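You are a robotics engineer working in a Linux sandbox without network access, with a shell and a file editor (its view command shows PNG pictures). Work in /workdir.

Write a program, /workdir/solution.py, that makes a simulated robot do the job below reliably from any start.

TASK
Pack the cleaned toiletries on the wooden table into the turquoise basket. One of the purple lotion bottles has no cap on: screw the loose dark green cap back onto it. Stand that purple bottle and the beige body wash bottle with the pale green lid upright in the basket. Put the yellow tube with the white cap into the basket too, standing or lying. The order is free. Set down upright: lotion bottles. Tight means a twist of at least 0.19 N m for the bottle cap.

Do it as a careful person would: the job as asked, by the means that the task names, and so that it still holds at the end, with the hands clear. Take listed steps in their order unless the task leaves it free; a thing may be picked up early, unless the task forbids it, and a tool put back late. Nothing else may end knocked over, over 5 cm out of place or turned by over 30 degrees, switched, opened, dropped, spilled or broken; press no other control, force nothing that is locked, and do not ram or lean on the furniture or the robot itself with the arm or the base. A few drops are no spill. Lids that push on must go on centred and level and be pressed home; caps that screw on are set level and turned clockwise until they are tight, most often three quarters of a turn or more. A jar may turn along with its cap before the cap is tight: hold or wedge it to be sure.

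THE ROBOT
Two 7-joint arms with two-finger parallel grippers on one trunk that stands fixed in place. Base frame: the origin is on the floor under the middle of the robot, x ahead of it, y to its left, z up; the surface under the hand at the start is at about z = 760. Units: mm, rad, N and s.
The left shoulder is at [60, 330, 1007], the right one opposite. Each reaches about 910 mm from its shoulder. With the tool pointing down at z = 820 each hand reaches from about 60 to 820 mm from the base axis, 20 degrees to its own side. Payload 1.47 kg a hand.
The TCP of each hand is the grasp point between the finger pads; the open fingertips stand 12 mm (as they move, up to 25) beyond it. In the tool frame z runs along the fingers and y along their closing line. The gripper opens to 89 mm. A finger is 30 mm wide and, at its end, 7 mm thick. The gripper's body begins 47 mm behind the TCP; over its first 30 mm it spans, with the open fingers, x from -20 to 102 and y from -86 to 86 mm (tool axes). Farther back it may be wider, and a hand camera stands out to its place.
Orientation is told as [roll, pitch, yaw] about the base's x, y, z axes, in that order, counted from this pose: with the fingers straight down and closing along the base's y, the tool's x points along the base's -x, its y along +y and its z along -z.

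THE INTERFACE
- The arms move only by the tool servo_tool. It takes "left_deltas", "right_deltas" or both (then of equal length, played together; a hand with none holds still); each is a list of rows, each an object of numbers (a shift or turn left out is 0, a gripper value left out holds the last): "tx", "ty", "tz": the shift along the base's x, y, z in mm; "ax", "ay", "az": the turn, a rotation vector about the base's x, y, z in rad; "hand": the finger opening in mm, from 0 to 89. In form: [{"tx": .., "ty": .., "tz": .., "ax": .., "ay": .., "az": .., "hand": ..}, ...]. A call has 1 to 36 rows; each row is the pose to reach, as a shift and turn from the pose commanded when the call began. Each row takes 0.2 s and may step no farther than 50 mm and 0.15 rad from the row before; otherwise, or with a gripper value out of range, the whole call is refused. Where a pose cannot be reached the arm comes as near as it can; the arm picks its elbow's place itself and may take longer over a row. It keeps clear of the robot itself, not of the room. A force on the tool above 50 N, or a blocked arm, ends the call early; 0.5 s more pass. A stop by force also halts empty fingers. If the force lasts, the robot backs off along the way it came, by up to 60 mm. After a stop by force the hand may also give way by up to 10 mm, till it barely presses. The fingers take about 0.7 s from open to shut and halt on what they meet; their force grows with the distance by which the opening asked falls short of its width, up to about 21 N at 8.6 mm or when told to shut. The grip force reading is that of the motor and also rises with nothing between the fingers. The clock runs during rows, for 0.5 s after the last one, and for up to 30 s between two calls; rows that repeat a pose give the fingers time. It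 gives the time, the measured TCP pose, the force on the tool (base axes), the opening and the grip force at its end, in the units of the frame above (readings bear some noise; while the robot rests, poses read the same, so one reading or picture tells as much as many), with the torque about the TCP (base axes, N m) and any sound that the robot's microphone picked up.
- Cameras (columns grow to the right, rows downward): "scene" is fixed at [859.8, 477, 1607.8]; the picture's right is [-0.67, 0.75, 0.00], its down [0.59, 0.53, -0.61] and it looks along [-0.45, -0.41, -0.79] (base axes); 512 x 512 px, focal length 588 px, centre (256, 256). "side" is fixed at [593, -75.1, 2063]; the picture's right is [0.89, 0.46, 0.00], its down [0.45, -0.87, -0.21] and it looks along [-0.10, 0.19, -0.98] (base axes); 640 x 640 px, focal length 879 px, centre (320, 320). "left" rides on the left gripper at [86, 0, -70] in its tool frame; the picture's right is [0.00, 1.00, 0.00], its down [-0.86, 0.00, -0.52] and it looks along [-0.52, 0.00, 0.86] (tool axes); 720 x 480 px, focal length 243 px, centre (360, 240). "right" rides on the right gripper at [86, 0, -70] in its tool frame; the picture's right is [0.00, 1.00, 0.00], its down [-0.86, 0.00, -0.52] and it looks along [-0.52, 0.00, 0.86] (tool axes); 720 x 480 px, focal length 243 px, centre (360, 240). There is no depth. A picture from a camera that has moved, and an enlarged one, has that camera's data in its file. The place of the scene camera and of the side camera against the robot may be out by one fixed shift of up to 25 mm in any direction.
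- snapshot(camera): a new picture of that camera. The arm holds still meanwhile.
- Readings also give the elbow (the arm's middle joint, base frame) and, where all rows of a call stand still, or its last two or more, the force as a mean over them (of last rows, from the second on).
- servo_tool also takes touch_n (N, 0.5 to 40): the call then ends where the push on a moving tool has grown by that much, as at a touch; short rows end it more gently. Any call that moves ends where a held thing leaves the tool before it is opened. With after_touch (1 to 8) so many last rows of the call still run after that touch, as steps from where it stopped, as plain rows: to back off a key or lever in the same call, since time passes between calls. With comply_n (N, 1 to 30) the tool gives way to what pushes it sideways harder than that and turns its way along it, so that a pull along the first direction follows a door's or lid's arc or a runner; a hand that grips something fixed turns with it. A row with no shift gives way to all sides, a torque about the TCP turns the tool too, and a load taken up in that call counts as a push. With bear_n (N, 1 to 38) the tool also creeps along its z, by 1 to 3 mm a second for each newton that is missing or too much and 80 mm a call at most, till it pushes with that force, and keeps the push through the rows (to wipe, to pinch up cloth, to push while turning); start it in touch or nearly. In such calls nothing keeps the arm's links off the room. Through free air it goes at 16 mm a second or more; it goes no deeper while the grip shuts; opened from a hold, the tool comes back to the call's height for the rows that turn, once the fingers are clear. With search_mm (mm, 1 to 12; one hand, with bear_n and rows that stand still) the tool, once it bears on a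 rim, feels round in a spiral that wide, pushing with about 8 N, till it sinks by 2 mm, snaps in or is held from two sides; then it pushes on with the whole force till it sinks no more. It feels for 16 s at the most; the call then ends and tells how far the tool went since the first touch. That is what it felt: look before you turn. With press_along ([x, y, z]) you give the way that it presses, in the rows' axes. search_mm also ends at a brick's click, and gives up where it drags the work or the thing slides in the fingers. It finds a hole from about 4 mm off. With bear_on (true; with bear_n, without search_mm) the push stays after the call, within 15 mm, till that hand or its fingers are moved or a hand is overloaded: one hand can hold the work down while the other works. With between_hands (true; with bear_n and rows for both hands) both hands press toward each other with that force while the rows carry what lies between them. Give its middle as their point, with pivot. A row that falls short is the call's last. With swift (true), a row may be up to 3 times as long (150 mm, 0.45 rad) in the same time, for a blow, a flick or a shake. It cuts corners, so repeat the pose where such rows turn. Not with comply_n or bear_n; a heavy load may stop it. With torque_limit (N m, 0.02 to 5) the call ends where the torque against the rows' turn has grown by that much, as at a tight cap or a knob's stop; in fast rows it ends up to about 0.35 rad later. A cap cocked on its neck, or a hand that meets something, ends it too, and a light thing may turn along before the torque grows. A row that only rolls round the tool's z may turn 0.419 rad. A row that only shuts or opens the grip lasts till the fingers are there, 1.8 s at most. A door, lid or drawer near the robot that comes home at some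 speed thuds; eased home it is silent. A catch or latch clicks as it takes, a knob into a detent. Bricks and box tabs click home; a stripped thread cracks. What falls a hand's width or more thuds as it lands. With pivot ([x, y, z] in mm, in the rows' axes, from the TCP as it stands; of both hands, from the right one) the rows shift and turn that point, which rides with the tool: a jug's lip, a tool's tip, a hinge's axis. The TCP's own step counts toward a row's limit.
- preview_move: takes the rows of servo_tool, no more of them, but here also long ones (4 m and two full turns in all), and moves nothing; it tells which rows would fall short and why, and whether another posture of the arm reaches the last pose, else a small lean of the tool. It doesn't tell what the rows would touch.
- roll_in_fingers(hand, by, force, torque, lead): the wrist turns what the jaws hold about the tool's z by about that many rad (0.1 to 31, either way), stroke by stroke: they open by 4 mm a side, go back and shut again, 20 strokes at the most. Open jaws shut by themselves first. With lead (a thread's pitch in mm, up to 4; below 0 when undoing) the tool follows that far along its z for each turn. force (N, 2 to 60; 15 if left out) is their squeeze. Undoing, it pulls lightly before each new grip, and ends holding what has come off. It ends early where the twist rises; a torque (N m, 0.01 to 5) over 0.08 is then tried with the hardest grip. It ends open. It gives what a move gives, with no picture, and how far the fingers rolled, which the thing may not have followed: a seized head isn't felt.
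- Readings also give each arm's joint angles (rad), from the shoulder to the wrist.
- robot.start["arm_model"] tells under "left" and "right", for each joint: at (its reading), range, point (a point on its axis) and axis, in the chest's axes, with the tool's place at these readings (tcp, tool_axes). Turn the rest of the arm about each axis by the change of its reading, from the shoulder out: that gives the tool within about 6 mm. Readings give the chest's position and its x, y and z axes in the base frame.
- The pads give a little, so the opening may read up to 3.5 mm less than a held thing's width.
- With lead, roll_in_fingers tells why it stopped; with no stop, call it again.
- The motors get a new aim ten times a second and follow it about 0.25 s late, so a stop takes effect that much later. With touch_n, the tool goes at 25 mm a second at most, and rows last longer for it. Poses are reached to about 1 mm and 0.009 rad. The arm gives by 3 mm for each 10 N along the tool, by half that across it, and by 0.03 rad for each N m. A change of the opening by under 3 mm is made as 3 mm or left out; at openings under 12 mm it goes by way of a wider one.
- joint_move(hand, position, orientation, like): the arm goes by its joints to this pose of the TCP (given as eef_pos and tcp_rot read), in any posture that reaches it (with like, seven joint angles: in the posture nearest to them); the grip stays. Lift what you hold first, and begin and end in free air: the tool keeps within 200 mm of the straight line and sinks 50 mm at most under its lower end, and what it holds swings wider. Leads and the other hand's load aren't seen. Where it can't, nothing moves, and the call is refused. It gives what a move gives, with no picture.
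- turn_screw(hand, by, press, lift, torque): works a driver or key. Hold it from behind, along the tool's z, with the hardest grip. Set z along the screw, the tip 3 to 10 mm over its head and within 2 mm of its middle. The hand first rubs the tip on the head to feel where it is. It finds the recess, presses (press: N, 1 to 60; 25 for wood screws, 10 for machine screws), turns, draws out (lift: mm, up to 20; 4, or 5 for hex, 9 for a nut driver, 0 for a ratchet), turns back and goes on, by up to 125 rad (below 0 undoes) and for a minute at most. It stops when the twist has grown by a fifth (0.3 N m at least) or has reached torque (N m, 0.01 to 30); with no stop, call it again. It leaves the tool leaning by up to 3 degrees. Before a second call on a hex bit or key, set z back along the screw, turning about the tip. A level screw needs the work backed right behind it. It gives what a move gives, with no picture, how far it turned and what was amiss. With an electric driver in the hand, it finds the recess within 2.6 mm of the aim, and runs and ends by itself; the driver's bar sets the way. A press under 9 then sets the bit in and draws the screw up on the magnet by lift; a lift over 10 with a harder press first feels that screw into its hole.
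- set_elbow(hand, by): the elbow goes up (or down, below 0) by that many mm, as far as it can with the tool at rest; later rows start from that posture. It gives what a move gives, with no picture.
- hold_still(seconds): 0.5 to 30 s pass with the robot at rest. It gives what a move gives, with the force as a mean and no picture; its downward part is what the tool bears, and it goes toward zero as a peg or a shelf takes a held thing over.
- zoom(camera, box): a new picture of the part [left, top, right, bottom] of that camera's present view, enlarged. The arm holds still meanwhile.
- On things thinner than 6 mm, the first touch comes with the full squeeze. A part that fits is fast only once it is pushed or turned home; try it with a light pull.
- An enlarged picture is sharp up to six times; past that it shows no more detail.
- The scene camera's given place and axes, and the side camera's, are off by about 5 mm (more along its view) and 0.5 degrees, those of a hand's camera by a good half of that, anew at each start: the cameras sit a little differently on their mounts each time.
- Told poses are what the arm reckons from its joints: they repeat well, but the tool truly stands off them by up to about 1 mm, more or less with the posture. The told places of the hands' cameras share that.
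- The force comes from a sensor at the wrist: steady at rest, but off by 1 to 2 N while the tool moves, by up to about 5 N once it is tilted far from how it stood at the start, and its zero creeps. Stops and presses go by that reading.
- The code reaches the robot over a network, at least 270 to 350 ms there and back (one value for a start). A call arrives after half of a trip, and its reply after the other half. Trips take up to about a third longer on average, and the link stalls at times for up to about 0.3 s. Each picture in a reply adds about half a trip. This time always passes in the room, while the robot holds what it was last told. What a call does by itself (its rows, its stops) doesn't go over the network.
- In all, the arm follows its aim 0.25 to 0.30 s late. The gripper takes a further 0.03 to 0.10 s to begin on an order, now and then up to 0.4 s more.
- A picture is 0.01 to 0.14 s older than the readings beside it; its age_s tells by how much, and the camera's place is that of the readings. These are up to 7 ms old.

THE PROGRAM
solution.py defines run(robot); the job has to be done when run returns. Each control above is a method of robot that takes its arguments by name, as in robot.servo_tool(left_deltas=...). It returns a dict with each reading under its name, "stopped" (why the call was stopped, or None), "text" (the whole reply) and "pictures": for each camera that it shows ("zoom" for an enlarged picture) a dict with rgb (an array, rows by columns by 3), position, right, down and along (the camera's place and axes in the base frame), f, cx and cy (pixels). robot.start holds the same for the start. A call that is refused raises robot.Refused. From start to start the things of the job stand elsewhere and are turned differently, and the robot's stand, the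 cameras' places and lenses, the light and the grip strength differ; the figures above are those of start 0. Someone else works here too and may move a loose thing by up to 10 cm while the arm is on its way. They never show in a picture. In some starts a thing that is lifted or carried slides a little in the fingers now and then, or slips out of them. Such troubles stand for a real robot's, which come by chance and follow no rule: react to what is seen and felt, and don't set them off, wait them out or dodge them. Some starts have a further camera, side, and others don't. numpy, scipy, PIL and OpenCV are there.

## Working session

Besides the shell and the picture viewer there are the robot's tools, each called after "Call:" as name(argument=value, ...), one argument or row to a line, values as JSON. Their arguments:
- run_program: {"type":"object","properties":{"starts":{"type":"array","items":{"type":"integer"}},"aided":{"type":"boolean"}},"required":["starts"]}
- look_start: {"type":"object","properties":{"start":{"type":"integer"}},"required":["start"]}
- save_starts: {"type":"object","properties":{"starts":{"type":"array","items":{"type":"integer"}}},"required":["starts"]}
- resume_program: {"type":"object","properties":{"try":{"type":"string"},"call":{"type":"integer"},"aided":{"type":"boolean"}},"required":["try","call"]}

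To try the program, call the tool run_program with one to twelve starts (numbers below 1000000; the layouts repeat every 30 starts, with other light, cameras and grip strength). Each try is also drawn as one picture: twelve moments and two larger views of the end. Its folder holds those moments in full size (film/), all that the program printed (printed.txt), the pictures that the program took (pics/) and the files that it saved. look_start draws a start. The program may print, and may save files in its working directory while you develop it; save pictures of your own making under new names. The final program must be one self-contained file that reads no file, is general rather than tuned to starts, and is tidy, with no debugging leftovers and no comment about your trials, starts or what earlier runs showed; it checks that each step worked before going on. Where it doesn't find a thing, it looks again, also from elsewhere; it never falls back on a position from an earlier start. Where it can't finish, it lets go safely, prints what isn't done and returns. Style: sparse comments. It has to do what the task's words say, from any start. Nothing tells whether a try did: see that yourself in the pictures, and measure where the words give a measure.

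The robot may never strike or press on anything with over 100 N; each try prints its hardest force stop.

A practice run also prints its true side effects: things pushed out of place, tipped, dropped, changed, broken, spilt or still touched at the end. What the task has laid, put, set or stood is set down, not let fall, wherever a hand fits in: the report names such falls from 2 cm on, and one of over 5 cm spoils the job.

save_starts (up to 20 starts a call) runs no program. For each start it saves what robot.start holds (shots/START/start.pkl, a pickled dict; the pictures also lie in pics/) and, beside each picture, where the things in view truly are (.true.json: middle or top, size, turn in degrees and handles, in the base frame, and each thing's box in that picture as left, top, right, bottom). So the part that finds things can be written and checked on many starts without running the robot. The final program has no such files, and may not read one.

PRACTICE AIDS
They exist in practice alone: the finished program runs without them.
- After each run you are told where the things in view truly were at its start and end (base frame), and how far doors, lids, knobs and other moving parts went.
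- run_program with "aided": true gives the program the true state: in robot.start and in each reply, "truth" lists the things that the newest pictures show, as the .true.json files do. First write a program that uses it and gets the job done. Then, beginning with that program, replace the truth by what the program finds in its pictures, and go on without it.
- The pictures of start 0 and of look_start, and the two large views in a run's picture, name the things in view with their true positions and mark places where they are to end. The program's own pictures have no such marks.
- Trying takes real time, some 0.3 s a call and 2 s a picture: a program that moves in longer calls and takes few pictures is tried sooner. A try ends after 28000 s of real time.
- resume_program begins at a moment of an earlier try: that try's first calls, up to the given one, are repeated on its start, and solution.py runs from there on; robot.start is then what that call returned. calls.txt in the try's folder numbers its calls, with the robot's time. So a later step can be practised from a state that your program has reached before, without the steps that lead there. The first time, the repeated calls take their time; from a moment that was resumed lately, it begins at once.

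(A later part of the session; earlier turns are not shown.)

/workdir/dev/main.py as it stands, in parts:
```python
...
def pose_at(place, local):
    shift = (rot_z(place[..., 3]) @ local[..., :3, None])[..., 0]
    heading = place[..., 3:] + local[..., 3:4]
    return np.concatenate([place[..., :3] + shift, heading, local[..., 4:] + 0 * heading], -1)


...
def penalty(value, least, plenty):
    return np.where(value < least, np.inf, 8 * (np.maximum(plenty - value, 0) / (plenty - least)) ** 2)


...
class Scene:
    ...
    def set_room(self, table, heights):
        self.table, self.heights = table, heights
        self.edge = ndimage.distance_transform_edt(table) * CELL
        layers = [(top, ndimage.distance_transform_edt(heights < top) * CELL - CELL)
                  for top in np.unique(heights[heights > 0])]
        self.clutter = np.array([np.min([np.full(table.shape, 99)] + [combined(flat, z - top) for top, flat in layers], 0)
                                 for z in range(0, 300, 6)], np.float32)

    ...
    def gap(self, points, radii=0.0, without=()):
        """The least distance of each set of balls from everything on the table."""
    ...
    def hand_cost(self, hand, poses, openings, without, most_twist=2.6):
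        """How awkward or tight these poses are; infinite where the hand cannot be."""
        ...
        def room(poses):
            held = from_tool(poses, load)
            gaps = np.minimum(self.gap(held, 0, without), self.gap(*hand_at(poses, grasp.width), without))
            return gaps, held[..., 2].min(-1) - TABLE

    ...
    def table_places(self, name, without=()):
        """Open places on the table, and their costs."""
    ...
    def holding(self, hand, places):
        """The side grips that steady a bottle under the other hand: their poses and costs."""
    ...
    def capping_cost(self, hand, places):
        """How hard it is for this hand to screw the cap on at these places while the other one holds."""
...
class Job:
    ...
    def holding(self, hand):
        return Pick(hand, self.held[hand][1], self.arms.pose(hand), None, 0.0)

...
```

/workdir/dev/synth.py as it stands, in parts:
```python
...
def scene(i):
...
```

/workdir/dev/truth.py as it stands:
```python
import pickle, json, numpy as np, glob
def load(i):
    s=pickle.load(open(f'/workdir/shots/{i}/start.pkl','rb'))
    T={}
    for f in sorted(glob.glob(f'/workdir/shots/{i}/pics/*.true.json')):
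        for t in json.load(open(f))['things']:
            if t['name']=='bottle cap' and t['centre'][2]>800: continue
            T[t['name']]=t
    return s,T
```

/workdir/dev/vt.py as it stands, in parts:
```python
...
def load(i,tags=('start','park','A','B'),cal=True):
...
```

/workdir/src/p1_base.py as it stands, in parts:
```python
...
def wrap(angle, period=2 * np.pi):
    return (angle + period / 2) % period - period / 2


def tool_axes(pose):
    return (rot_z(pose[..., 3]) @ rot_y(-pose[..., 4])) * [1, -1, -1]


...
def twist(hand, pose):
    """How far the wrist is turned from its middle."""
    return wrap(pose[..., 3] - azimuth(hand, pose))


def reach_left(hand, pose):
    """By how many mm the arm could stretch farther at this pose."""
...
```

```bash
cd /workdir && cat src/p2_vision.py; cat dev/hook.py dev/synth.py
```

```text
# ---------------------------------------------------------------- seeing

# Colours as (log R/G, log B/G, log brightness) less those of the table: share, mean, spread, correlations.
COLOURS = [
    ('wood', 2.5, (0.00, -0.01, -0.01), (0.022, 0.055, 0.12), (-0.55, -0.07, 0.16)),
    ('wood', 0.8, (-0.06, 0.19, 0.19), (0.044, 0.099, 0.19), (-0.89, -0.63, 0.61)),
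    ('wood', 0.4, (-0.03, 0.05, -0.35), (0.038, 0.081, 0.22), (-0.56, 0.25, 0.07)),
    ('white', 1.0, (-0.29, 0.49, 0.50), (0.026, 0.041, 0.24), (-0.50, -0.16, 0.32)),
    ('yellow', 0.5, (-0.20, 0.08, 0.10), (0.022, 0.060, 0.22), (-0.35, -0.11, 0.45)),
    ('yellow', 0.5, (-0.24, 0.32, 0.47), (0.026, 0.112, 0.22), (-0.82, -0.66, 0.83)),
    ('purple', 0.6, (0.35, 1.18, -0.81), (0.056, 0.098, 0.20), (0.47, -0.25, 0.42)),
    ('purple', 0.3, (0.08, 1.00, -0.55), (0.112, 0.149, 0.27), (0.85, -0.57, -0.52)),
    ('purple', 0.4, (0.22, 0.82, -0.95), (0.105, 0.234, 0.35), (0.76, -0.50, -0.30)),
    ('turquoise', 1.0, (-1.04, 0.63, 0.15), (0.107, 0.035, 0.26), (-0.49, 0.68, -0.35)),
    ('turquoise', 1.0, (-0.76, 0.58, -0.04), (0.168, 0.051, 0.26), (-0.57, 0.39, 0.19)),
    ('green', 0.5, (-0.40, 0.41, -0.41), (0.045, 0.034, 0.16), (0.53, 0.68, 0.60)),
    ('green', 0.4, (-0.29, 0.23, -1.06), (0.092, 0.111, 0.31), (-0.75, -0.40, 0.69)),
    ('green', 0.5, (-0.37, 0.37, 0.38), (0.022, 0.028, 0.16), (0.00, 0.24, 0.25)),
    ('green', 0.3, (-0.36, 0.33, -0.11), (0.032, 0.035, 0.18), (-0.45, -0.04, 0.36)),
    ('beige', 0.6, (-0.12, 0.31, -0.12), (0.037, 0.061, 0.24), (-0.75, -0.47, 0.61)),
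    ('other', 0.5, (-0.11, -0.43, -0.19), (0.021, 0.080, 0.18), (-0.32, -0.36, 0.41)),
    ('other', 0.3, (0.06, 0.03, -0.49), (0.019, 0.056, 0.11), (-0.38, -0.14, 0.28)),
    ('other', 0.6, (-0.45, 0.60, 0.05), (0.050, 0.040, 0.35), (-0.60, 0.00, 0.00)),
    ('other', 0.5, (0.02, 0.38, -0.01), (0.104, 0.080, 0.32), (-0.84, -0.86, 0.85)),
]
CELL = 4
GRID = np.stack(np.meshgrid(np.arange(120.0, 1160, CELL), np.arange(-700.0, 800, CELL), TABLE, indexing='ij'), -1)[:, :, 0]
WOOD_HUE = np.array([0.29, -0.55])
TONE_AXES = [np.linspace(-1.5, 0.7, 221), np.linspace(-0.8, 1.6, 121), np.linspace(-2.2, 1.2, 52)]


def colour_tables():
    """For each colour, the chance that a tone is of that colour."""
    tones = np.stack(np.meshgrid(*TONE_AXES, indexing='ij'), -1).reshape(-1, 3).astype(np.float32)
    density = {'other': 0.25}
    for name, share, mean, spread, (a, b, c) in COLOURS:
        cov = np.array([[1, a, b], [a, 1, c], [b, c, 1]]) * np.outer(spread, spread)
        d = tones - mean
        peak = share / np.sqrt(np.linalg.det(2 * np.pi * cov))
        density[name] = density.get(name, 0) + peak * np.exp(-0.5 * ((d @ np.linalg.inv(cov)) * d).sum(1))
    total = sum(density.values())
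    return {name: (value / total).astype(np.float32) for name, value in density.items()}


def box_corners(low, high):
    return np.stack(np.meshgrid(*zip(low, high)), -1).reshape(-1, 3).astype(float)


def swollen(points, by):
    return (points[:, None] + box_corners([-by] * 3, [by] * 3)).reshape(-1, 3)


class View:
    """A picture of a hand camera, sorted into colours, with the robot itself left out."""

    def __init__(self, picture, eye, tool):
        self.eye, self.tool = eye, tool
        self.told = np.array(picture['position'], float)
        self.axes = np.array([picture[key] for key in ('right', 'down', 'along')], float)
        self.focal, self.centre = picture['f'], np.array([picture['cx'], picture['cy']]) - 0.5
        logs = np.log(cv2.GaussianBlur(picture['rgb'].astype(np.float32), (0, 0), 0.8) + 4)
        tone = np.stack([logs[..., 0] - logs[..., 1], logs[..., 2] - logs[..., 1], logs.mean(-1)], -1)
        self.brightness = tone[..., 2].copy()
        self.usable = np.ones(tone.shape[:2], np.uint8)
        tone -= eye.wood_tone(self.sample(tone, GRID[70:180:2, 75:300:2]).reshape(-1, 3))
        cells = [np.clip(np.rint((tone[..., k] - axis[0]) / (axis[1] - axis[0])), 0, len(axis) - 1).astype(int)
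                 for k, axis in enumerate(TONE_AXES)]
        self.tone = np.ravel_multi_index(cells, [len(axis) for axis in TONE_AXES]).astype(np.int32)
        self.maps = {}

    def project(self, points):
        local = (points - self.told) @ self.axes.T - self.eye.offset
        return self.centre + self.focal * local[..., :2] / np.maximum(local[..., 2:], 1), local[..., 2]

    def sample(self, image, points):
        """The image's values where these points show; zero outside of it."""
        pixels, depth = self.project(points)
        pixels = np.where(depth[..., None] > 15, np.clip(pixels, -9, 9999), -9).astype(np.float32)
        return cv2.remap(image, pixels, None, cv2.INTER_LINEAR)

    def outline(self, points):
        pixels, depth = self.project(points)
        return cv2.convexHull(np.rint(pixels * 16).astype(np.int32))[:, 0] if depth.min() > 15 else None

    def paint(self, image, points, value):
        outline = self.outline(points)
        if outline is not None:
            cv2.fillConvexPoly(image, outline, value, shift=4)

    def hide_fingers(self, opening):
        tip, half = fingertip(opening), opening / 2
        pad = box_corners((-18, half - 3, tip - 44), (17, half + 12, tip + 2))
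        link = box_corners((-16, half - 1, tip - 56), (12, half + 25, tip - 34))
        knuckle = box_corners((-16, 40, -75), (14, 62 + 0.35 * opening, -58))
        body = box_corners((-25, 0, -60), (25, 54, -45))
        for part in (pad, np.r_[link, knuckle], body):
            for side in (1, -1):
                self.paint(self.usable, from_tool(self.tool, part * [1, side, 1]), 0)

    def chance(self, colour):
        return self.eye.tables[colour][self.tone] * self.usable

    def evidence(self, colour):
        """+1 where the colour shows, -1 on bare table, a little less than 0 on what may stand in front."""
        if colour not in self.maps:
            own = self.chance(colour) + (0.6 * self.chance('white') if colour == 'yellow' else 0)
            own, wood = (cv2.GaussianBlur(part, (0, 0), 1.3) for part in (own, self.chance('wood')))
            rest = 0.25 * (1 - own - wood)
            self.maps[colour] = self.usable * (own - wood - 0.15 * rest) / (own + wood + rest)
        return self.maps[colour]

    def stencil(self, parts, halo=()):
        """The window that holds these solids, which of them each pixel shows (from 1), and their full area."""
        outlines = [self.outline(points) for points in (*parts, *halo)]
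        if any(outline is None for outline in outlines):
            return None
        every = np.concatenate(outlines)
        low, high = np.maximum(every.min(0) // 16, 0), np.minimum(every.max(0) // 16 + 2, self.usable.shape[::-1])
        if (high <= low).any():
            return None
        labels = np.zeros((high - low)[::-1], np.uint8)
        distance = [np.linalg.norm(points.mean(0) - self.told) for points in parts] + [np.inf] * len(halo)
        for k in np.argsort(distance)[::-1]:
            cv2.fillConvexPoly(labels, outlines[k] - low * 16, int(k) + 1, shift=4)
        return np.s_[low[1]:high[1], low[0]:high[0]], labels, cv2.contourArea(outlines[-1]) / 256


class Eye:
    """What is known of one hand camera: the table's tone in it, and its offset from the told place."""

    def __init__(self, tables):
        self.tables, self.offset, self.tones = tables, np.zeros(3), []

    def wood_tone(self, tones):
        tones = tones[(abs(tones[:, :2] - WOOD_HUE) < [0.15, 0.22]).all(1)]
        if len(tones) > 400 or not self.tones:
            self.tones.append(np.median(tones, 0) if len(tones) else [*WOOD_HUE, 4.4])
        return np.median(self.tones, 0).astype(np.float32)

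    def calibrate(self, views, opening):
        """Finds the offset from where the edges of the open fingers show."""
        tip, half = fingertip(opening), opening / 2
        edges = [((15, 1.5, 0), (15, 5.5, 0), (0, 0, 1)), ((11, 0, 0), (-13, 0, 0), (0, -1, 0)),
                 ((-15, 0, -3), (-15, 0, -28), (0, -1, 0)), ((15, 7, -2), (15, 7, -12), (0, 1, 0))]
        points = np.concatenate([np.linspace(a, b, 12) for a, b, _ in edges]) + [0, half, tip]
        outward = np.repeat([way for _, _, way in edges], 12, axis=0) * 0.9
        inside, outside = (np.stack([p, p * [1, -1, 1]]) for p in (points - outward, points + outward))

        def contrast(offset):
            self.offset = offset
            return sum(np.clip(view.sample(view.brightness, from_tool(view.tool, outside))
                               - view.sample(view.brightness, from_tool(view.tool, inside)), -1, 1).sum()
                       for view in views)

        coarse = np.stack(np.meshgrid(*[np.arange(-6, 7, 1.5)] * 3), -1).reshape(-1, 3)
        self.offset = climb(contrast, max(coarse, key=contrast), np.eye(3), 0.1)


def climb(score, start, steps, finest):
    """Pattern search for the highest score."""
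    best, value, scale = np.array(start, float), score(start), 1.0
    for _ in range(80):
        before = value
        for step in steps:
            for trial in (best + scale * step, best - scale * step):
                gained = score(trial)
                if gained > value:
                    best, value = trial, gained
                    break
        if value == before:
            scale /= 2
            if scale < finest:
                break
    return best


def overlap(views, shape, place):
    """How much the pictures speak for the shape at this place."""
    parts = [from_place(place, points) for _, points in shape.parts]
    total = 0.0
    for view in views:
        stencil = view.stencil(parts)
        if stencil:
            window, labels, _ = stencil
            for k, (colour, _) in enumerate(shape.parts):
                total += view.evidence(colour)[window].sum(where=labels == k + 1)
    return total


def refine(views, shape, place, step=6.0, finest=0.3):
    turn = step / abs(shape.parts[0][1][:, 0]).max()
    steps = np.array([[step, 0, 0, 0], [0, step, 0, 0], [0, 0, 0, turn]])[:3 if shape.period else 2]
    return climb(lambda trial: overlap(views, shape, trial), place, steps, finest / step)


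def likeness(views, shape, place):
    """About 1 if the shape is there, 0 or less if it is not; and how many whole views that rests on."""
    parts = [from_place(place, points) for _, points in shape.parts]
    halo = swollen(np.concatenate(parts), 8)
    total, weight, seen = np.zeros(len(parts)), np.zeros(len(parts)), 0.0
    for view in views:
        stencil = view.stencil(parts, [halo])
        if not stencil:
            continue
        window, labels, area = stencil
        usable = view.usable[window] > 0
        share = (usable & (labels > 0)).sum() / max(area, 1)
        around = usable & (labels > len(parts))
        seen += share
        for k, (colour, _) in enumerate(shape.parts):
            inside, evidence = usable & (labels == k + 1), view.evidence(colour)[window]
            if inside.sum() > 12 and around.any():
                total[k] += share * (evidence[inside].mean() - np.maximum(evidence[around], 0).mean())
                weight[k] += share
    return (total / np.maximum(weight, 0.3)).mean(), seen


def exposure(view, shape, place):
    """What share of the shape's outline is in the picture, and what share of that is bare table."""
    stencil = view.stencil([from_place(place, np.concatenate([points for _, points in shape.parts]))])
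    if not stencil:
        return 0.0, 0.0
    window, labels, area = stencil
    inside = (labels > 0) & (view.usable[window] > 0)
    return inside.sum() / max(area, 1), view.chance('wood')[window].sum(where=inside) / max(inside.sum(), 1)


def has_cap(views, place):
    above = raised(place[:3], np.arange(150, 186, 5))[None]
    green = sum(view.sample(view.chance('green'), above) for view in views)
    seen = sum(view.sample(view.usable.astype(np.float32), above) for view in views)
    return (green / np.maximum(seen, 1)).max() > 0.6


def search(views, shape, region, spots=4):
    """The likeliest places of the shape in a region of the grid, best first, each with its likeness."""
    colour, points = shape.parts[0]
    heat = 0
    for height in np.percentile(points[:, 2], [25, 50, 75]):
        level = raised(GRID, height)
        votes = sum(view.sample(view.evidence(colour), level) for view in views)
        heat = heat + votes / (1 + sum(view.sample(view.usable.astype(np.float32), level) for view in views))
    heat = ndimage.gaussian_filter(heat, points[:, 1].max() / 2 / CELL)
    heat[~region] = -9
    peaks = np.argwhere(region & (heat == ndimage.maximum_filter(heat, 50 // CELL)))
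    found = []
    for i, j in sorted(peaks, key=lambda at: -heat[tuple(at)])[:spots]:
        yaws = np.arange(0, shape.period + 0.01, rad(46))
        rough = [refine(views, shape, np.r_[GRID[i, j], yaw], 12, 5) for yaw in yaws]
        place = refine(views, shape, max(rough, key=lambda place: overlap(views, shape, place)), 2.4)
        found.append((likeness(views, shape, place)[0], place))
    return sorted(found, key=lambda item: -item[0])


def table_top(views):
    """The cells of the grid that lie on the table: the rectangle that holds the most bare wood."""
    wood = sum(view.sample(view.chance('wood'), GRID) for view in views)
    seen = sum(view.sample(view.usable.astype(np.float32), GRID) for view in views)
    gain = (wood - 0.35 * seen) / (seen + 1)

    def inside(sides):
        x, y = np.moveaxis((GRID - [650, 0, 0]) @ rot_z(sides[4]), -1, 0)[:2]
        return (x > sides[0]) & (x < sides[1]) & (y > sides[2]) & (y < sides[3])

    steps = np.diag([96, 96, 96, 96, 0.03])
    return inside(climb(lambda sides: gain.sum(where=inside(sides)), np.array([-200, 200, -300, 300, 0]), steps, 0.03))


def footprints(solids):
    covered = np.zeros(GRID.shape[:2], np.uint8)
    for points in solids:
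        cv2.fillConvexPoly(covered, cv2.convexHull(np.rint((points - GRID[0, 0])[:, 1::-1] / CELL).astype(np.int32)), 1)
    return covered > 0


def clutter_heights(views, table, known):
    """How high unknown things may stand on each cell: up to where some view saw bare table past it."""
    levels = [0, 20, 35, 50, 65, 85, 110]
    free, taken = np.zeros((len(levels),) + table.shape, bool), np.zeros(table.shape, bool)
    for view in views:
        wood = view.chance('wood')
        strange = view.usable - wood
        for points in known:
            view.paint(strange, swollen(points, 5), 0)
        taken |= view.sample(strange, GRID) > 0.5
        for k, level in enumerate(levels):
            free[k] |= view.sample(wood, raised(GRID, level)) > 0.8
    region = ndimage.binary_erosion(table, iterations=3) & ~footprints(known)
    taken = ndimage.binary_opening(taken & region & ~free[0], iterations=2)
    heights = np.where(free.any(0), np.take(levels, free.argmax(0)), TALLEST) * taken
    return ndimage.grey_closing(heights, 3)
# ---- development hook
import pickle as _pk, time as _tm, traceback as _tb
_run = run
def run(robot):
    log = open('log.txt', 'w'); shots = []; T = {}; st = dict(t=0, n=0)
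    SHORT = {'slim lotion bottle': 'bottle', 'body wash bottle': 'wash', 'sun lotion tube': 'tube', 'plastic basket': 'basket', 'bottle cap': 'cap'}
    def say(*a): print(*a, file=log, flush=True)
    def note(r):
        for t in r.get('truth', []):
            n = SHORT.get(t['name'])
            if not n or 'centre' not in t: continue
            if n == 'cap' and t['centre'][2] > 880 and t['centre'][0] > T.get('farx', 9e9) - 30 : continue
            v = (*t['centre'], t['yaw'], t['tilt'])
            if n == 'cap' and 'cap' not in T and t['centre'][2] > 800: continue
            if n == 'cap' and 'cap' not in T: T['farx'] = t['centre'][0] + 440
            if n not in T or max(abs(a - b) for a, b in zip(v, T[n])) > 1.5: say('      T', n, *('%.0f' % x for x in v))
            T[n] = v
    note(robot.start)
    _call = Arms.call
    def call(self, control, **a):
        try: r = _call(self, control, **a)
        except Trouble as e: say('REFUSED', control, e); raise
        st['n'] += 1; st['t'] = r.get('time_s', st['t'])
        h = a.get('hand') or a.get('camera') or ('left' if 'left_deltas' in a else 'right')
        if control == 'snapshot':
            p = dict(r['pictures'][h]); p['rgb'] = cv2.imencode('.png', p['rgb'])[1]
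            shots.append((st['n'], h, p, {k: v for k, v in self.reading.items() if k not in ('pictures', 'truth', 'arm_model', 'left', 'right', 'scene', 'side')}, dict(T), dict(job.scene.things), dict(job.held), {k: e.offset for k, e in job.eyes.items()}))
        elif control == 'preview_move': say(st['n'], 'preview', r['text'][:200])
        else:
            p = self.pose(h); extra = [l for l in r['text'].split('\n') if not l.startswith(('left_', 'right_', 'chest', 'time_s', 'stopped'))]
            say(st['n'], '%.0fs' % st['t'], control[:5], h[0], {k: v for k, v in a.items() if k in ('touch_n', 'bear_n', 'by')} or '', '(%.1f %.1f %.1f %.0f %.0f)' % (*p[:3], *np.degrees(p[3:])), 'o%.1f' % self.opening(h), 'F', r[h + '_ft_force'], 'M', r[h + '_wrist_torque'], (r['stopped'] or '')[:110].replace('the force on the tool changed by as much as was asked; the commanded pose now lies on the row', 'TOUCH'), extra or '')
        note(r)
        if control == 'snapshot': shots[-1][4].update(T)
        return r
    Arms.call = call
    def wrap_(cls, name, show):
        f = getattr(cls, name)
        def g(self, *a, **k):
            t = _tm.process_time(); r = f(self, *a, **k); s = show(self, a, r)
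            if s: say('  >', name, s, '[%.1fs]' % (_tm.process_time() - t))
            return r
        setattr(cls, name, g)
    def th(n, t):
        e = ''
        if n in T: e = ' e(%.1f %.1f %.0f)' % (t.place[0] - T[n][0], t.place[1] - T[n][1], np.degrees(wrap(t.place[3] - rad(T[n][3] - 90 * (n == 'tube')), np.pi)) * (n != 'cap'))
        return '%s(%.0f %.0f %.0f)%s' % (t.kind, *t.place[:2], np.degrees(wrap(t.place[3])), e)
    def pl(s, a, p):
        if p is None: return a[0] + ' none (%d picks %d places)' % (len(a[1]), len(a[2]))
        g = p.pick.grasp
        return '%s %s%s c%.0f/%.0f x%.0f z%.0f h%.0f t%.0f o%.0f ->(%.0f,%.0f,%.0f) lift%.0f' % (a[0], p.pick.hand[0], ' drag' if g.dragged else '', p.pick.cost, p.cost, g.take[0], g.take[2], np.degrees(g.take[3]), np.degrees(g.take[4]), g.opening, *p.place[:2], np.degrees(wrap(p.place[3])), p.path[:, 2].max() - p.pick.pose[2])
    wrap_(Job, 'survey', lambda s, a, r: ' '.join(th(n, t) for n, t in s.scene.things.items()) + ' off %s' % [np.round(e.offset, 1).tolist() for e in s.eyes.values()])
    wrap_(Job, 'observe', lambda s, a, r: '#%d %s ' % (st['n'], 'MOVED' if r else '') + ' '.join(th(n, t) for n, t in s.scene.things.items() if n in a or r))
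    wrap_(Scene, 'transfer', pl)
    _init = Job.__init__
    def init(self, r):
        nonlocal job; job = self; _init(self, r)
    job = None; Job.__init__ = init
    _ti = Trouble.__init__
    Trouble.__init__ = lambda s, m: (say('!!! TROUBLE', m), _ti(s, m))[1]
    try: _run(robot)
    except Exception:
        say(_tb.format_exc()); print('CRASH', _tb.format_exc()[-400:])
    say('END', st, 'cpu %.0f' % _tm.process_time())
    _pk.dump([(s[:5], {n: tuple(t) for n, t in s[5].items()}, {h: (n, tuple(g)) for h, (n, g) in s[6].items()}, s[7]) for s in shots], open('shots.pkl', 'wb'))
    if job and job.scene.heights is not None: np.savez_compressed('room.npz', heights=job.scene.heights, table=job.scene.table)
import sys,time; sys.path.insert(0,'/workdir/dev')
from main import *
import truth, data, lab
def scene(i):
    s,T=truth.load(i)
    if i in data.SURVEYS: T={**T,**data.survey(i)[1]}
    cap={9:(590,-150),21:(540,-100)}.get(i) or T['bottle cap']['centre'][:2]
    T['bottle cap']=dict(centre=[*cap,775],yaw=0); ox,oy=round(cap[0]-540,-1),round(cap[1]+100,-1)
    if i==14: ox,oy=-50,-50
    P=lab.places(T); sc=Scene()
    for n,k in(('basket','basket'),('bottle','open'),('wash','wash'),('tube','tube'),('cap','cap')): sc.things[n]=Thing(k,P[k])
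    x,y=GRID[...,0]-ox,GRID[...,1]-oy; H=np.zeros(x.shape)
    for cx,cy,a,b,yaw,top in((990,-247,21,34,0,195),(1004,-66,21,37,0,195),(1001,38,21,36,0,195),(995,118,20,20,0,195 if i!=11 else 0),(577,-353,138,66,10,85),(700,570,50,40,0,50),(800,740,50,50,0,195),(1010,650,50,50,0,195)):
        l=(np.stack([x-cx,y-cy,x*0],-1))@rot_z(rad(yaw)); H[(abs(l[...,0])<a)&(abs(l[...,1])<b)]=top
    sc.set_room((x>360)&(x<1110)&(y>-560)&(y<800),H); return sc
def show(p,t0):
    if p is None: return 'NONE %.0fs'%(time.time()-t0)
    g=p.pick.grasp
    return '%s%s c%.0f/%.0f x%.0f h%.0f t%.0f o%.0f ->(%.0f,%.0f,%.0f) lift%.0f %.0fs'%(p.pick.hand[0],' drag' if g.dragged else '',p.pick.cost,p.cost,g.take[0],np.degrees(g.take[3]),np.degrees(g.take[4]),g.opening,*p.place[:2],np.degrees(p.place[3]),p.path[:,2].max()-p.pick.pose[2],time.time()-t0)
```

```bash
cd /workdir && ls runs/007_start0; wc -l runs/007_start0/log.txt; cut -c1-220 runs/007_start0/log.txt | grep -v "snapshot\|joint_move" | head -120
```

```text
calls.txt
film
film.png
log.txt
pics
printed.txt
room.npz
shots.pkl
solution.py
163 runs/007_start0/log.txt
      T bottle 654 1 840 -61 0
      T wash 530 90 821 -55 0
      T tube 652 154 774 154 85
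      T basket 606 342 800 -73 0
      T cap 540 -100 775 -90 0
1 4s joint l  (329.9 400.0 1130.2 -35 55) o88.8 F [1.0, 0.1, 0.2] M [0.01, 0.12, -0.03]  
2 6s joint r  (329.6 -400.2 1129.3 35 55) o88.8 F [0.2, 0.0, 0.1] M [0.0, 0.04, 0.0]  
3 10s joint l  (719.8 171.8 1076.0 -12 38) o88.8 F [0.7, 0.0, -0.1] M [0.01, 0.08, 0.01]  
5 13s joint l  (479.4 130.7 1081.0 80 0) o88.8 F [0.2, -0.1, 0.2] M [0.01, 0.03, -0.01]  
7 19s joint l  (330.1 400.4 1130.7 -35 55) o88.8 F [0.7, 0.4, 0.1] M [-0.02, 0.09, -0.03]  
9 23s joint r  (719.7 -171.1 1075.2 12 38) o88.8 F [-0.2, 0.1, 0.0] M [-0.01, -0.01, -0.02]  
11 28s joint r  (480.6 -130.5 1080.3 -80 0) o88.8 F [-0.4, -0.2, 0.1] M [0.02, -0.07, 0.0]  
13 33s joint r  (330.2 -400.2 1129.5 35 55) o88.8 F [0.3, 0.1, 0.1] M [0.0, 0.05, 0.0]  
  > survey basket(607 339 107) e(0.6 -3.2 0) open(653 -0 -60) e(-1.0 -1.4 1) wash(530 88 122) e(-0.3 -1.7 -3) tube(653 152 64) e(1.2 -1.5 -0) cap(540 -100 0) e(0.0 -0.4 -0) off [[-3.0, -1.5, -6.8], [0.6, -1.6, 1.0]] [4.5
  > transfer tube l c2/10 x-4 z30 h0 t12 o66 ->(609,352,77) lift89 [0.1s]
15 41s servo l  (330.1 400.2 1130.0 -35 55) o66.0 F [0.6, 0.5, 0.1] M [-0.03, 0.08, -0.05]  ["left joints allow a turn about the tool's z of: [2.967, -4.887]"]
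16 45s joint l  (652.2 148.6 1047.0 64 12) o66.0 F [0.0, 0.2, -0.1] M [-0.02, 0.01, -0.01]  
  > observe #17  tube(653 151 63) e(0.7 -3.0 -1) [0.1s]
18 48s servo l  (651.0 148.4 849.2 63 12) o66.0 F [-0.2, 0.3, 0.2] M [-0.06, -0.02, -0.02]  ["left joints allow a turn about the tool's z of: [5.061, -2.094]"]
  > observe #19  tube(653 154 62) e(0.7 0.0 -2) [0.1s]
20 52s servo l {'touch_n': 4} (650.5 150.6 789.6 62 12) o66.0 F [-0.2, 0.1, 0.0] M [-0.02, -0.02, -0.02]  ["left joints allow a turn about the tool's z of: [5.061, -2.094]"]
  > observe #21  tube(652 153 62) e(-0.3 -1.0 -2) [0.1s]
22 54s servo l  (650.5 150.6 790.1 62 12) o42.0 F [-0.7, 0.7, 2.6] M [0.03, -0.01, 0.0]  ["left joints allow a turn about the tool's z of: [5.061, -2.094]"]
23 57s servo l  (650.2 150.5 875.6 62 12) o42.0 F [0.1, 0.0, -0.8] M [-0.01, 0.02, -0.01]  ["left joints allow a turn about the tool's z of: [4.887, -2.094]"]
      T tube 651 154 860 153 85
24 61s servo l  (608.0 348.6 809.8 77 12) o42.0 F [-0.2, 0.0, -0.7] M [-0.02, -0.01, -0.01]  ["left joints allow a turn about the tool's z of: [4.887, -2.269]"]
      T tube 608 352 794 168 85
  > observe #25  basket(606 340 107) e(-0.4 -3.2 0) [0.1s]
26 63s servo l {'touch_n': 4} (608.4 348.7 801.2 77 12) o42.0 F [-0.1, 0.2, -0.8] M [-0.04, -0.01, -0.02]  ["left joints allow a turn about the tool's z of: [5.061, -2.269]"]
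      T tube 608 352 785 168 84
27 65s servo l {'touch_n': 2.5} (608.7 348.5 793.0 77 12) o42.0 F [-0.3, 0.3, 0.1] M [-0.07, -0.01, -0.02] stopped in row 9 (left hand): the force on the tool changed by as much as was asked; the commanded pose now li ["
      T tube 608 351 777 168 85
28 67s servo l  (608.7 348.5 793.0 77 12) o54.0 F [0.0, 0.2, 0.0] M [-0.03, 0.0, -0.01]  ["left joints allow a turn about the tool's z of: [5.061, -2.269]"]
29 72s servo l  (607.0 348.4 1049.1 77 12) o54.0 F [-0.2, 0.1, -0.2] M [-0.01, -0.02, -0.02]  ["left joints allow a turn about the tool's z of: [4.538, -1.571]"]
  > observe #30  tube(606 350 76) e(-2.2 -1.0 -2) [0.1s]
  > transfer wash l c0/5 x0 z107 h180 t0 o65 ->(642,282,-133) lift104 [0.0s]
31 74s servo l  (607.0 348.3 1049.1 77 12) o65.2 F [-0.1, 0.2, 0.0] M [-0.04, -0.01, -0.02]  ["left joints allow a turn about the tool's z of: [4.538, -1.571]"]
32 77s joint l  (529.7 88.5 1044.5 -58 -0) o65.2 F [-0.1, 0.1, -0.1] M [-0.01, -0.02, 0.0]  
  > observe #33  wash(531 89 121) e(0.7 -1.2 -4) [0.1s]
34 80s servo l  (530.6 88.9 962.0 -59 0) o65.2 F [-0.1, 0.1, 0.1] M [-0.03, -0.02, 0.0]  ["left joints allow a turn about the tool's z of: [2.618, -3.665]"]
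  > observe #35  wash(530 89 125) e(-0.3 -1.2 0) [0.1s]
36 85s servo l {'touch_n': 4} (529.8 88.4 866.7 -55 -0) o65.2 F [0.1, 0.2, 0.2] M [-0.03, 0.01, 0.0]  ["left joints allow a turn about the tool's z of: [3.142, -3.665]"]
  > observe #37  wash(529 89 124) e(-0.8 -0.7 -1) [0.1s]
38 87s servo l  (529.8 88.3 867.2 -55 -0) o38.8 F [-0.1, 0.1, 0.2] M [-0.03, 0.02, 0.0]  ["left joints allow a turn about the tool's z of: [3.142, -3.665]"]
39 88s servo l  (529.6 88.7 883.2 -55 -0) o38.8 F [-0.2, -0.1, -1.6] M [0.0, -0.03, 0.0]  ["left joints allow a turn about the tool's z of: [3.142, -3.665]"]
      T wash 530 90 838 -55 0
40 94s servo l  (642.6 282.4 915.2 47 0) o38.8 F [-0.1, 0.6, -1.1] M [-0.08, 0.0, -0.01]  ["left joints allow a turn about the tool's z of: [4.189, -2.618]"]
      T wash 642 284 869 48 1
  > observe #41  basket(608 340 107) e(1.6 -3.2 0) [0.1s]
42 97s servo l {'touch_n': 4} (642.7 281.6 877.4 47 -0) o38.8 F [0.0, 0.2, -1.1] M [-0.03, 0.0, 0.0]  ["left joints allow a turn about the tool's z of: [4.538, -2.618]"]
      T wash 642 283 832 48 1
43 100s servo l {'touch_n': 2.5} (642.7 281.9 870.3 47 -0) o38.8 F [-0.1, 0.2, 0.8] M [-0.04, -0.02, 0.0] stopped in row 8 (left hand): the force on the tool changed by as much as was asked; the commanded pose now li ["l
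      T wash 642 283 825 48 1
44 101s servo l  (642.7 281.9 870.4 47 -0) o51.1 F [0.0, 0.1, 0.3] M [-0.03, 0.0, 0.0]  ["left joints allow a turn about the tool's z of: [4.538, -2.618]"]
45 105s servo l  (641.8 282.5 1046.8 47 0) o51.1 F [0.1, 0.4, -0.3] M [-0.07, 0.03, 0.0]  ["left joints allow a turn about the tool's z of: [4.014, -2.269]"]
  > observe #46  wash(642 283 -133) e(1.4 -0.9 -1) [0.1s]
  > transfer bottle none (26 picks 2145 places) [0.3s]
!!! TROUBLE found no place to cap the bottle
47 109s joint l  (329.7 399.7 1129.6 -35 55) o51.1 F [0.9, 0.5, 0.3] M [-0.02, 0.13, -0.07]  
48 111s servo l  (329.8 399.8 1129.7 -35 55) o88.8 F [0.9, 0.6, 0.3] M [-0.02, 0.13, -0.07]  ["left joints allow a turn about the tool's z of: [2.967, -4.887]"]
49 114s joint l  (720.2 169.4 1074.8 -12 38) o88.8 F [0.5, 0.4, 0.5] M [-0.04, 0.12, -0.02]  
51 117s joint l  (479.3 130.1 1080.1 80 -0) o88.8 F [0.0, 0.1, 0.5] M [-0.01, 0.0, -0.01]  
53 122s joint l  (330.0 400.2 1130.2 -35 55) o88.8 F [1.0, 0.3, 0.7] M [0.03, 0.17, -0.04]  
55 126s joint r  (719.8 -170.5 1074.9 12 38) o88.8 F [-0.4, 0.1, 0.2] M [-0.02, -0.01, -0.02]  
57 131s joint r  (480.6 -130.1 1080.5 -80 -0) o88.8 F [-0.7, -0.3, 0.0] M [0.04, -0.11, 0.01]  
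59 136s joint r  (330.1 -400.2 1129.8 35 55) o88.8 F [-0.6, 0.2, 0.1] M [-0.01, -0.04, -0.07]  
61 143s joint l  (639.6 381.1 1090.1 -50 30) o88.8 F [0.6, 0.4, 0.4] M [-0.03, 0.1, -0.02]  
63 147s joint l  (360.4 159.9 1110.0 -10 25) o88.8 F [0.7, 0.5, 0.4] M [-0.06, 0.13, -0.02]  
65 151s joint l  (330.5 400.4 1130.4 -35 55) o88.8 F [1.2, 0.3, 0.4] M [0.01, 0.16, -0.06]  
67 155s joint r  (639.2 -380.5 1090.1 50 30) o88.8 F [-0.4, 0.2, -0.2] M [0.0, -0.06, -0.04]  
69 159s joint r  (359.8 -159.9 1109.3 10 25) o88.8 F [-0.2, -0.1, -0.2] M [0.01, -0.03, -0.01]  
71 163s joint r  (330.2 -400.3 1130.5 35 55) o88.8 F [0.0, 0.4, -0.2] M [0.0, 0.01, -0.06]  
  > survey basket(607 340 107) e(1.2 -2.9 -0) open(654 -1 -61) e(0.1 -1.9 0) wash(641 280 58) e(0.3 -3.9 10) tube(607 348 77) e(-1.0 -2.8 -1) cap(541 -102 0) e(0.6 -2.2 -0) off [[-3.0, -1.9, -6.5], [0.4, -1.8, 0.9]] [11.
  > transfer bottle none (28 picks 2149 places) [0.3s]
!!! TROUBLE found no place to cap the bottle
73 174s joint l  (719.6 170.8 1074.9 -12 38) o88.8 F [0.7, 0.5, 0.3] M [-0.05, 0.12, -0.03]  
75 179s joint l  (480.1 130.2 1080.0 80 -0) o88.8 F [0.2, 0.3, 0.2] M [-0.05, 0.03, 0.0]  
77 184s joint l  (330.2 399.9 1129.8 -35 55) o88.8 F [1.1, 0.6, 0.3] M [-0.04, 0.15, -0.09]  
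79 188s joint r  (719.4 -170.6 1075.0 12 38) o88.8 F [-0.2, 0.0, -0.3] M [0.01, -0.03, -0.02]  
81 191s joint r  (479.6 -130.4 1080.3 -80 0) o88.8 F [-0.4, -0.2, 0.0] M [0.04, -0.05, 0.0]  
83 196s joint r  (329.2 -400.8 1129.5 35 55) o88.8 F [0.0, -0.1, -0.2] M [0.04, 0.01, 0.0]  
  > survey basket(607 341 -73) e(1.2 -2.2 -0) open(653 0 119) e(-0.8 -1.0 0) wash(642 277 64) e(1.0 -6.7 16) tube(606 349 76) e(-2.3 -1.8 -2) cap(540 -102 0) e(-0.3 -1.6 -0) off [[-2.9, -2.0, -6.4], [0.5, -1.5, 1.1]] [4.
  > transfer bottle none (28 picks 2147 places) [0.3s]
!!! TROUBLE found no place to cap the bottle
85 204s joint l  (721.1 169.1 1074.7 -12 38) o88.8 F [0.5, 0.2, 0.5] M [-0.01, 0.12, 0.0]  
87 208s joint l  (480.2 130.2 1079.6 80 0) o88.8 F [0.1, 0.1, 0.3] M [-0.02, 0.01, 0.0]  
89 213s joint l  (330.0 400.6 1130.0 -35 55) o88.8 F [1.0, 0.6, 0.4] M [-0.02, 0.14, -0.06]  
91 216s joint r  (720.0 -170.1 1075.5 12 38) o88.8 F [-0.1, -0.4, 0.1] M [0.05, 0.0, 0.01]  
93 220s joint r  (479.1 -130.1 1079.8 -80 0) o88.8 F [-0.1, -0.3, -0.1] M [0.05, 0.0, 0.0]  
95 225s joint r  (329.6 -400.7 1130.2 35 55) o88.8 F [-0.1, 0.0, -0.3] M [0.04, -0.03, -0.02]  
  > survey basket(606 341 107) e(0.4 -2.2 0) open(654 -1 121) e(-0.4 -1.7 2) wash(640 277 74) e(-1.0 -6.8 26) tube(606 349 76) e(-2.0 -1.7 -2) cap(541 -102 0) e(0.6 -1.6 -0) off [[-2.8, -2.1, -6.5], [0.5, -1.9, 1.0]] [4.
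  > transfer bottle none (26 picks 2136 places) [0.3s]
!!! TROUBLE found no place to cap the bottle
97 233s joint l  (720.6 169.8 1074.9 -12 38) o88.8 F [0.7, 0.3, 0.6] M [-0.03, 0.15, -0.01]  
99 236s joint l  (480.0 130.3 1080.8 80 -0) o88.8 F [0.1, 0.0, 0.8] M [0.0, 0.02, 0.0]  
101 241s joint l  (330.3 400.3 1129.8 -35 55) o88.8 F [1.3, 0.2, 0.4] M [0.01, 0.17, -0.06]  
103 244s joint r  (720.5 -170.3 1074.9 12 38) o88.8 F [-0.1, -0.4, 0.0] M [0.05, 0.0, 0.01]  
105 249s joint r  (480.1 -130.0 1079.9 -80 -0) o88.8 F [-0.3, -0.1, 0.3] M [0.03, -0.05, -0.01]  
107 254s joint r  (330.2 -400.4 1129.7 35 55) o88.8 F [0.1, 0.1, 0.2] M [0.0, 0.04, -0.02]  
109 261s joint l  (639.1 381.1 1090.5 -50 30) o88.8 F [0.8, 0.2, 0.4] M [0.0, 0.13, -0.01]  
111 265s joint l  (360.4 160.3 1109.8 -10 25) o88.8 F [0.6, 0.3, 0.5] M [-0.04, 0.12, 0.0]  
113 269s joint l  (329.8 399.8 1129.9 -35 55) o88.8 F [1.0, 0.5, 0.5] M [0.0, 0.15, -0.06]  
115 273s joint r  (639.7 -380.6 1090.0 50 30) o88.8 F [-0.1, -0.3, 0.3] M [0.04, 0.01, -0.01]  
117 277s joint r  (360.2 -159.9 1110.0 10 25) o88.8 F [-0.4, -0.3, 0.2] M [0.05, -0.03, 0.0]  
119 281s joint r  (329.8 -399.9 1130.0 35 55) o88.8 F [-0.4, 0.0, 0.0] M [0.01, -0.02, -0.04]  
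  > survey basket(607 340 107) e(1.2 -3.0 0) open(654 -1 118) e(-0.2 -1.9 -1) wash(642 279 55) e(0.6 -4.6 7) tube(606 348 78) e(-1.8 -2.8 -0) cap(539 -102 0) e(-0.6 -1.6 -0) off [[-3.0, -1.8, -6.4], [0.4, -1.9, 0.9]] [11
  > transfer bottle none (28 picks 2148 places) [0.3s]
!!! TROUBLE found no place to cap the bottle
121 291s joint l  (720.6 169.1 1074.7 -12 38) o88.8 F [0.8, 0.2, 0.9] M [-0.02, 0.18, -0.01]  
123 295s joint l  (479.6 129.7 1080.1 80 -0) o88.8 F [0.1, 0.1, 0.4] M [-0.01, 0.02, 0.0]  
125 300s joint l  (330.0 399.5 1130.3 -35 55) o88.8 F [1.1, 0.4, 0.5] M [0.0, 0.16, -0.06]  
127 304s joint r  (719.6 -171.9 1075.3 12 38) o88.8 F [-0.2, 0.0, 0.4] M [0.01, 0.01, -0.02]  
129 308s joint r  (480.3 -130.5 1080.1 -80 0) o88.8 F [-0.4, -0.4, 0.1] M [0.07, -0.05, -0.02]  
131 313s joint r  (330.2 -400.3 1129.3 35 55) o88.8 F [0.2, -0.1, -0.3] M [0.06, 0.0, 0.01]  
133 320s joint l  (639.8 380.8 1089.9 -50 30) o88.8 F [1.0, 0.3, 0.2] M [-0.01, 0.15, -0.03]  
135 324s joint l  (360.4 160.7 1110.5 -10 25) o88.8 F [0.8, 0.2, 0.3] M [-0.01, 0.13, 0.01]  
137 328s joint l  (330.0 400.4 1129.8 -35 55) o88.8 F [1.0, 0.5, 0.2] M [-0.01, 0.13, -0.07]  
139 332s joint r  (639.5 -380.4 1090.0 50 30) o88.8 F [-0.2, -0.4, -0.3] M [0.09, -0.03, 0.0]  
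141 336s joint r  (360.3 -160.5 1109.6 10 25) o88.8 F [-0.4, -0.3, 0.2] M [0.05, -0.05, 0.01]  
143 340s joint r  (330.4 -400.4 1129.8 35 55) o88.8 F [0.1, -0.3, 0.2] M [0.02, 0.05, 0.02]  
```

View /workdir/runs/007_start0/film.png

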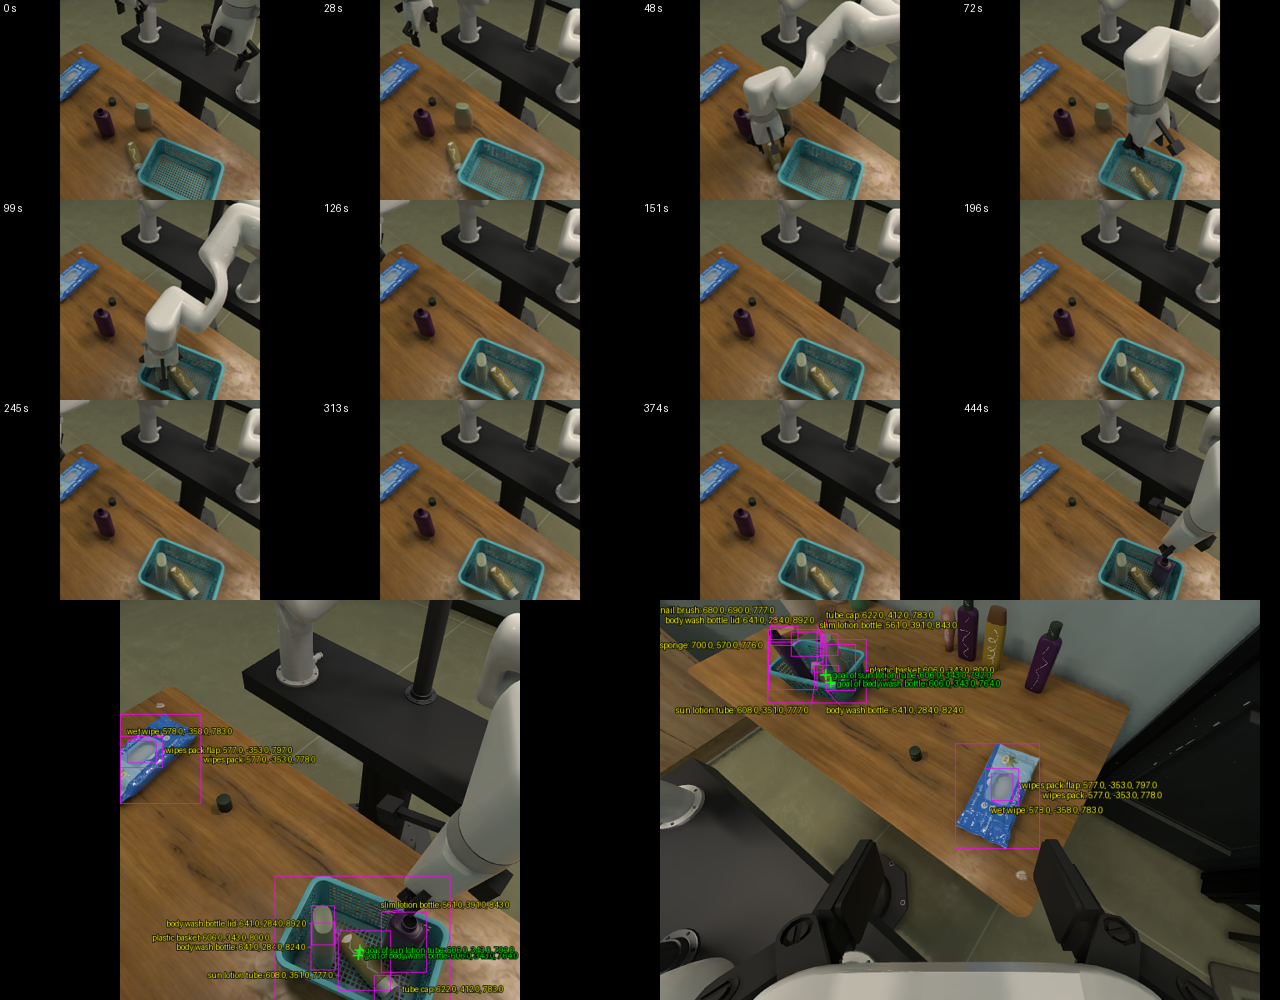

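```bash
cd /workdir/dev && cat > t1.py <<'E'
from synth import *
r=np.load('../runs/007_start0/room.npz')
for mode in 'synth','real':
    sc=scene(0)
    if mode=='real': sc.set_room(r['table'],r['heights'])
    del sc.things['wash'],sc.things['tube']
    pl,c=sc.table_places('bottle'); print(len(pl))
    above = pose_at(pl, np.array([0, 0, 250, 0, 0]))
    print('reach',np.isfinite(penalty(reach_left('right', above), 12, 70)).sum())
    for poses,cost in sc.holding('left',pl):
        print('hold',np.isfinite(cost).sum(),'reach',(reach_left('left',poses)>3).sum(),'aside',(abs(wrap(twist('left',poses)-np.pi))<.9).sum(), 'hand',np.isfinite(sc.hand_cost('left',poses,(68,),('bottle',),np.pi)).sum())
        behind = poses[:, :3] - np.linspace(180, 420, 5)[:, None, None] * tool_axes(poses)[..., 2] * [1, 1, 0.7]
        print(' behind',(sc.gap(behind.swapaxes(0, 1), 85, ('bottle',))>0).sum())
    cc=sc.capping_cost('right',pl); print(np.isfinite(cc).sum(), cc.min(), pl[cc.argmin()])
    print(sc.gap(above[:, None, :3] + [0, 0, 0], 100, ('bottle', 'cap'))[:5], sc.clutter.max())
E
python t1.py
```

```text
2006
reach 821
hold 67 reach 569 aside 115 hand 400
 behind 782
hold 535 reach 1354 aside 1014 hand 1181
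 behind 1449
0 inf [ 4.20000000e+02 -2.70000000e+02  7.60000000e+02 -6.71951762e-01]
[-1. -1. -1. -1. -1.] 99.0
2083
reach 885
hold 75 reach 595 aside 126 hand 417
 behind 892
hold 544 reach 1399 aside 1050 hand 1204
 behind 1464
0 inf [ 4.2000000e+02 -3.0000000e+02  7.6000000e+02 -2.7925268e-01]
[-3.5327454 -3.5327454 -3.5327454 -3.5327454 -3.5327454] 99.0
```

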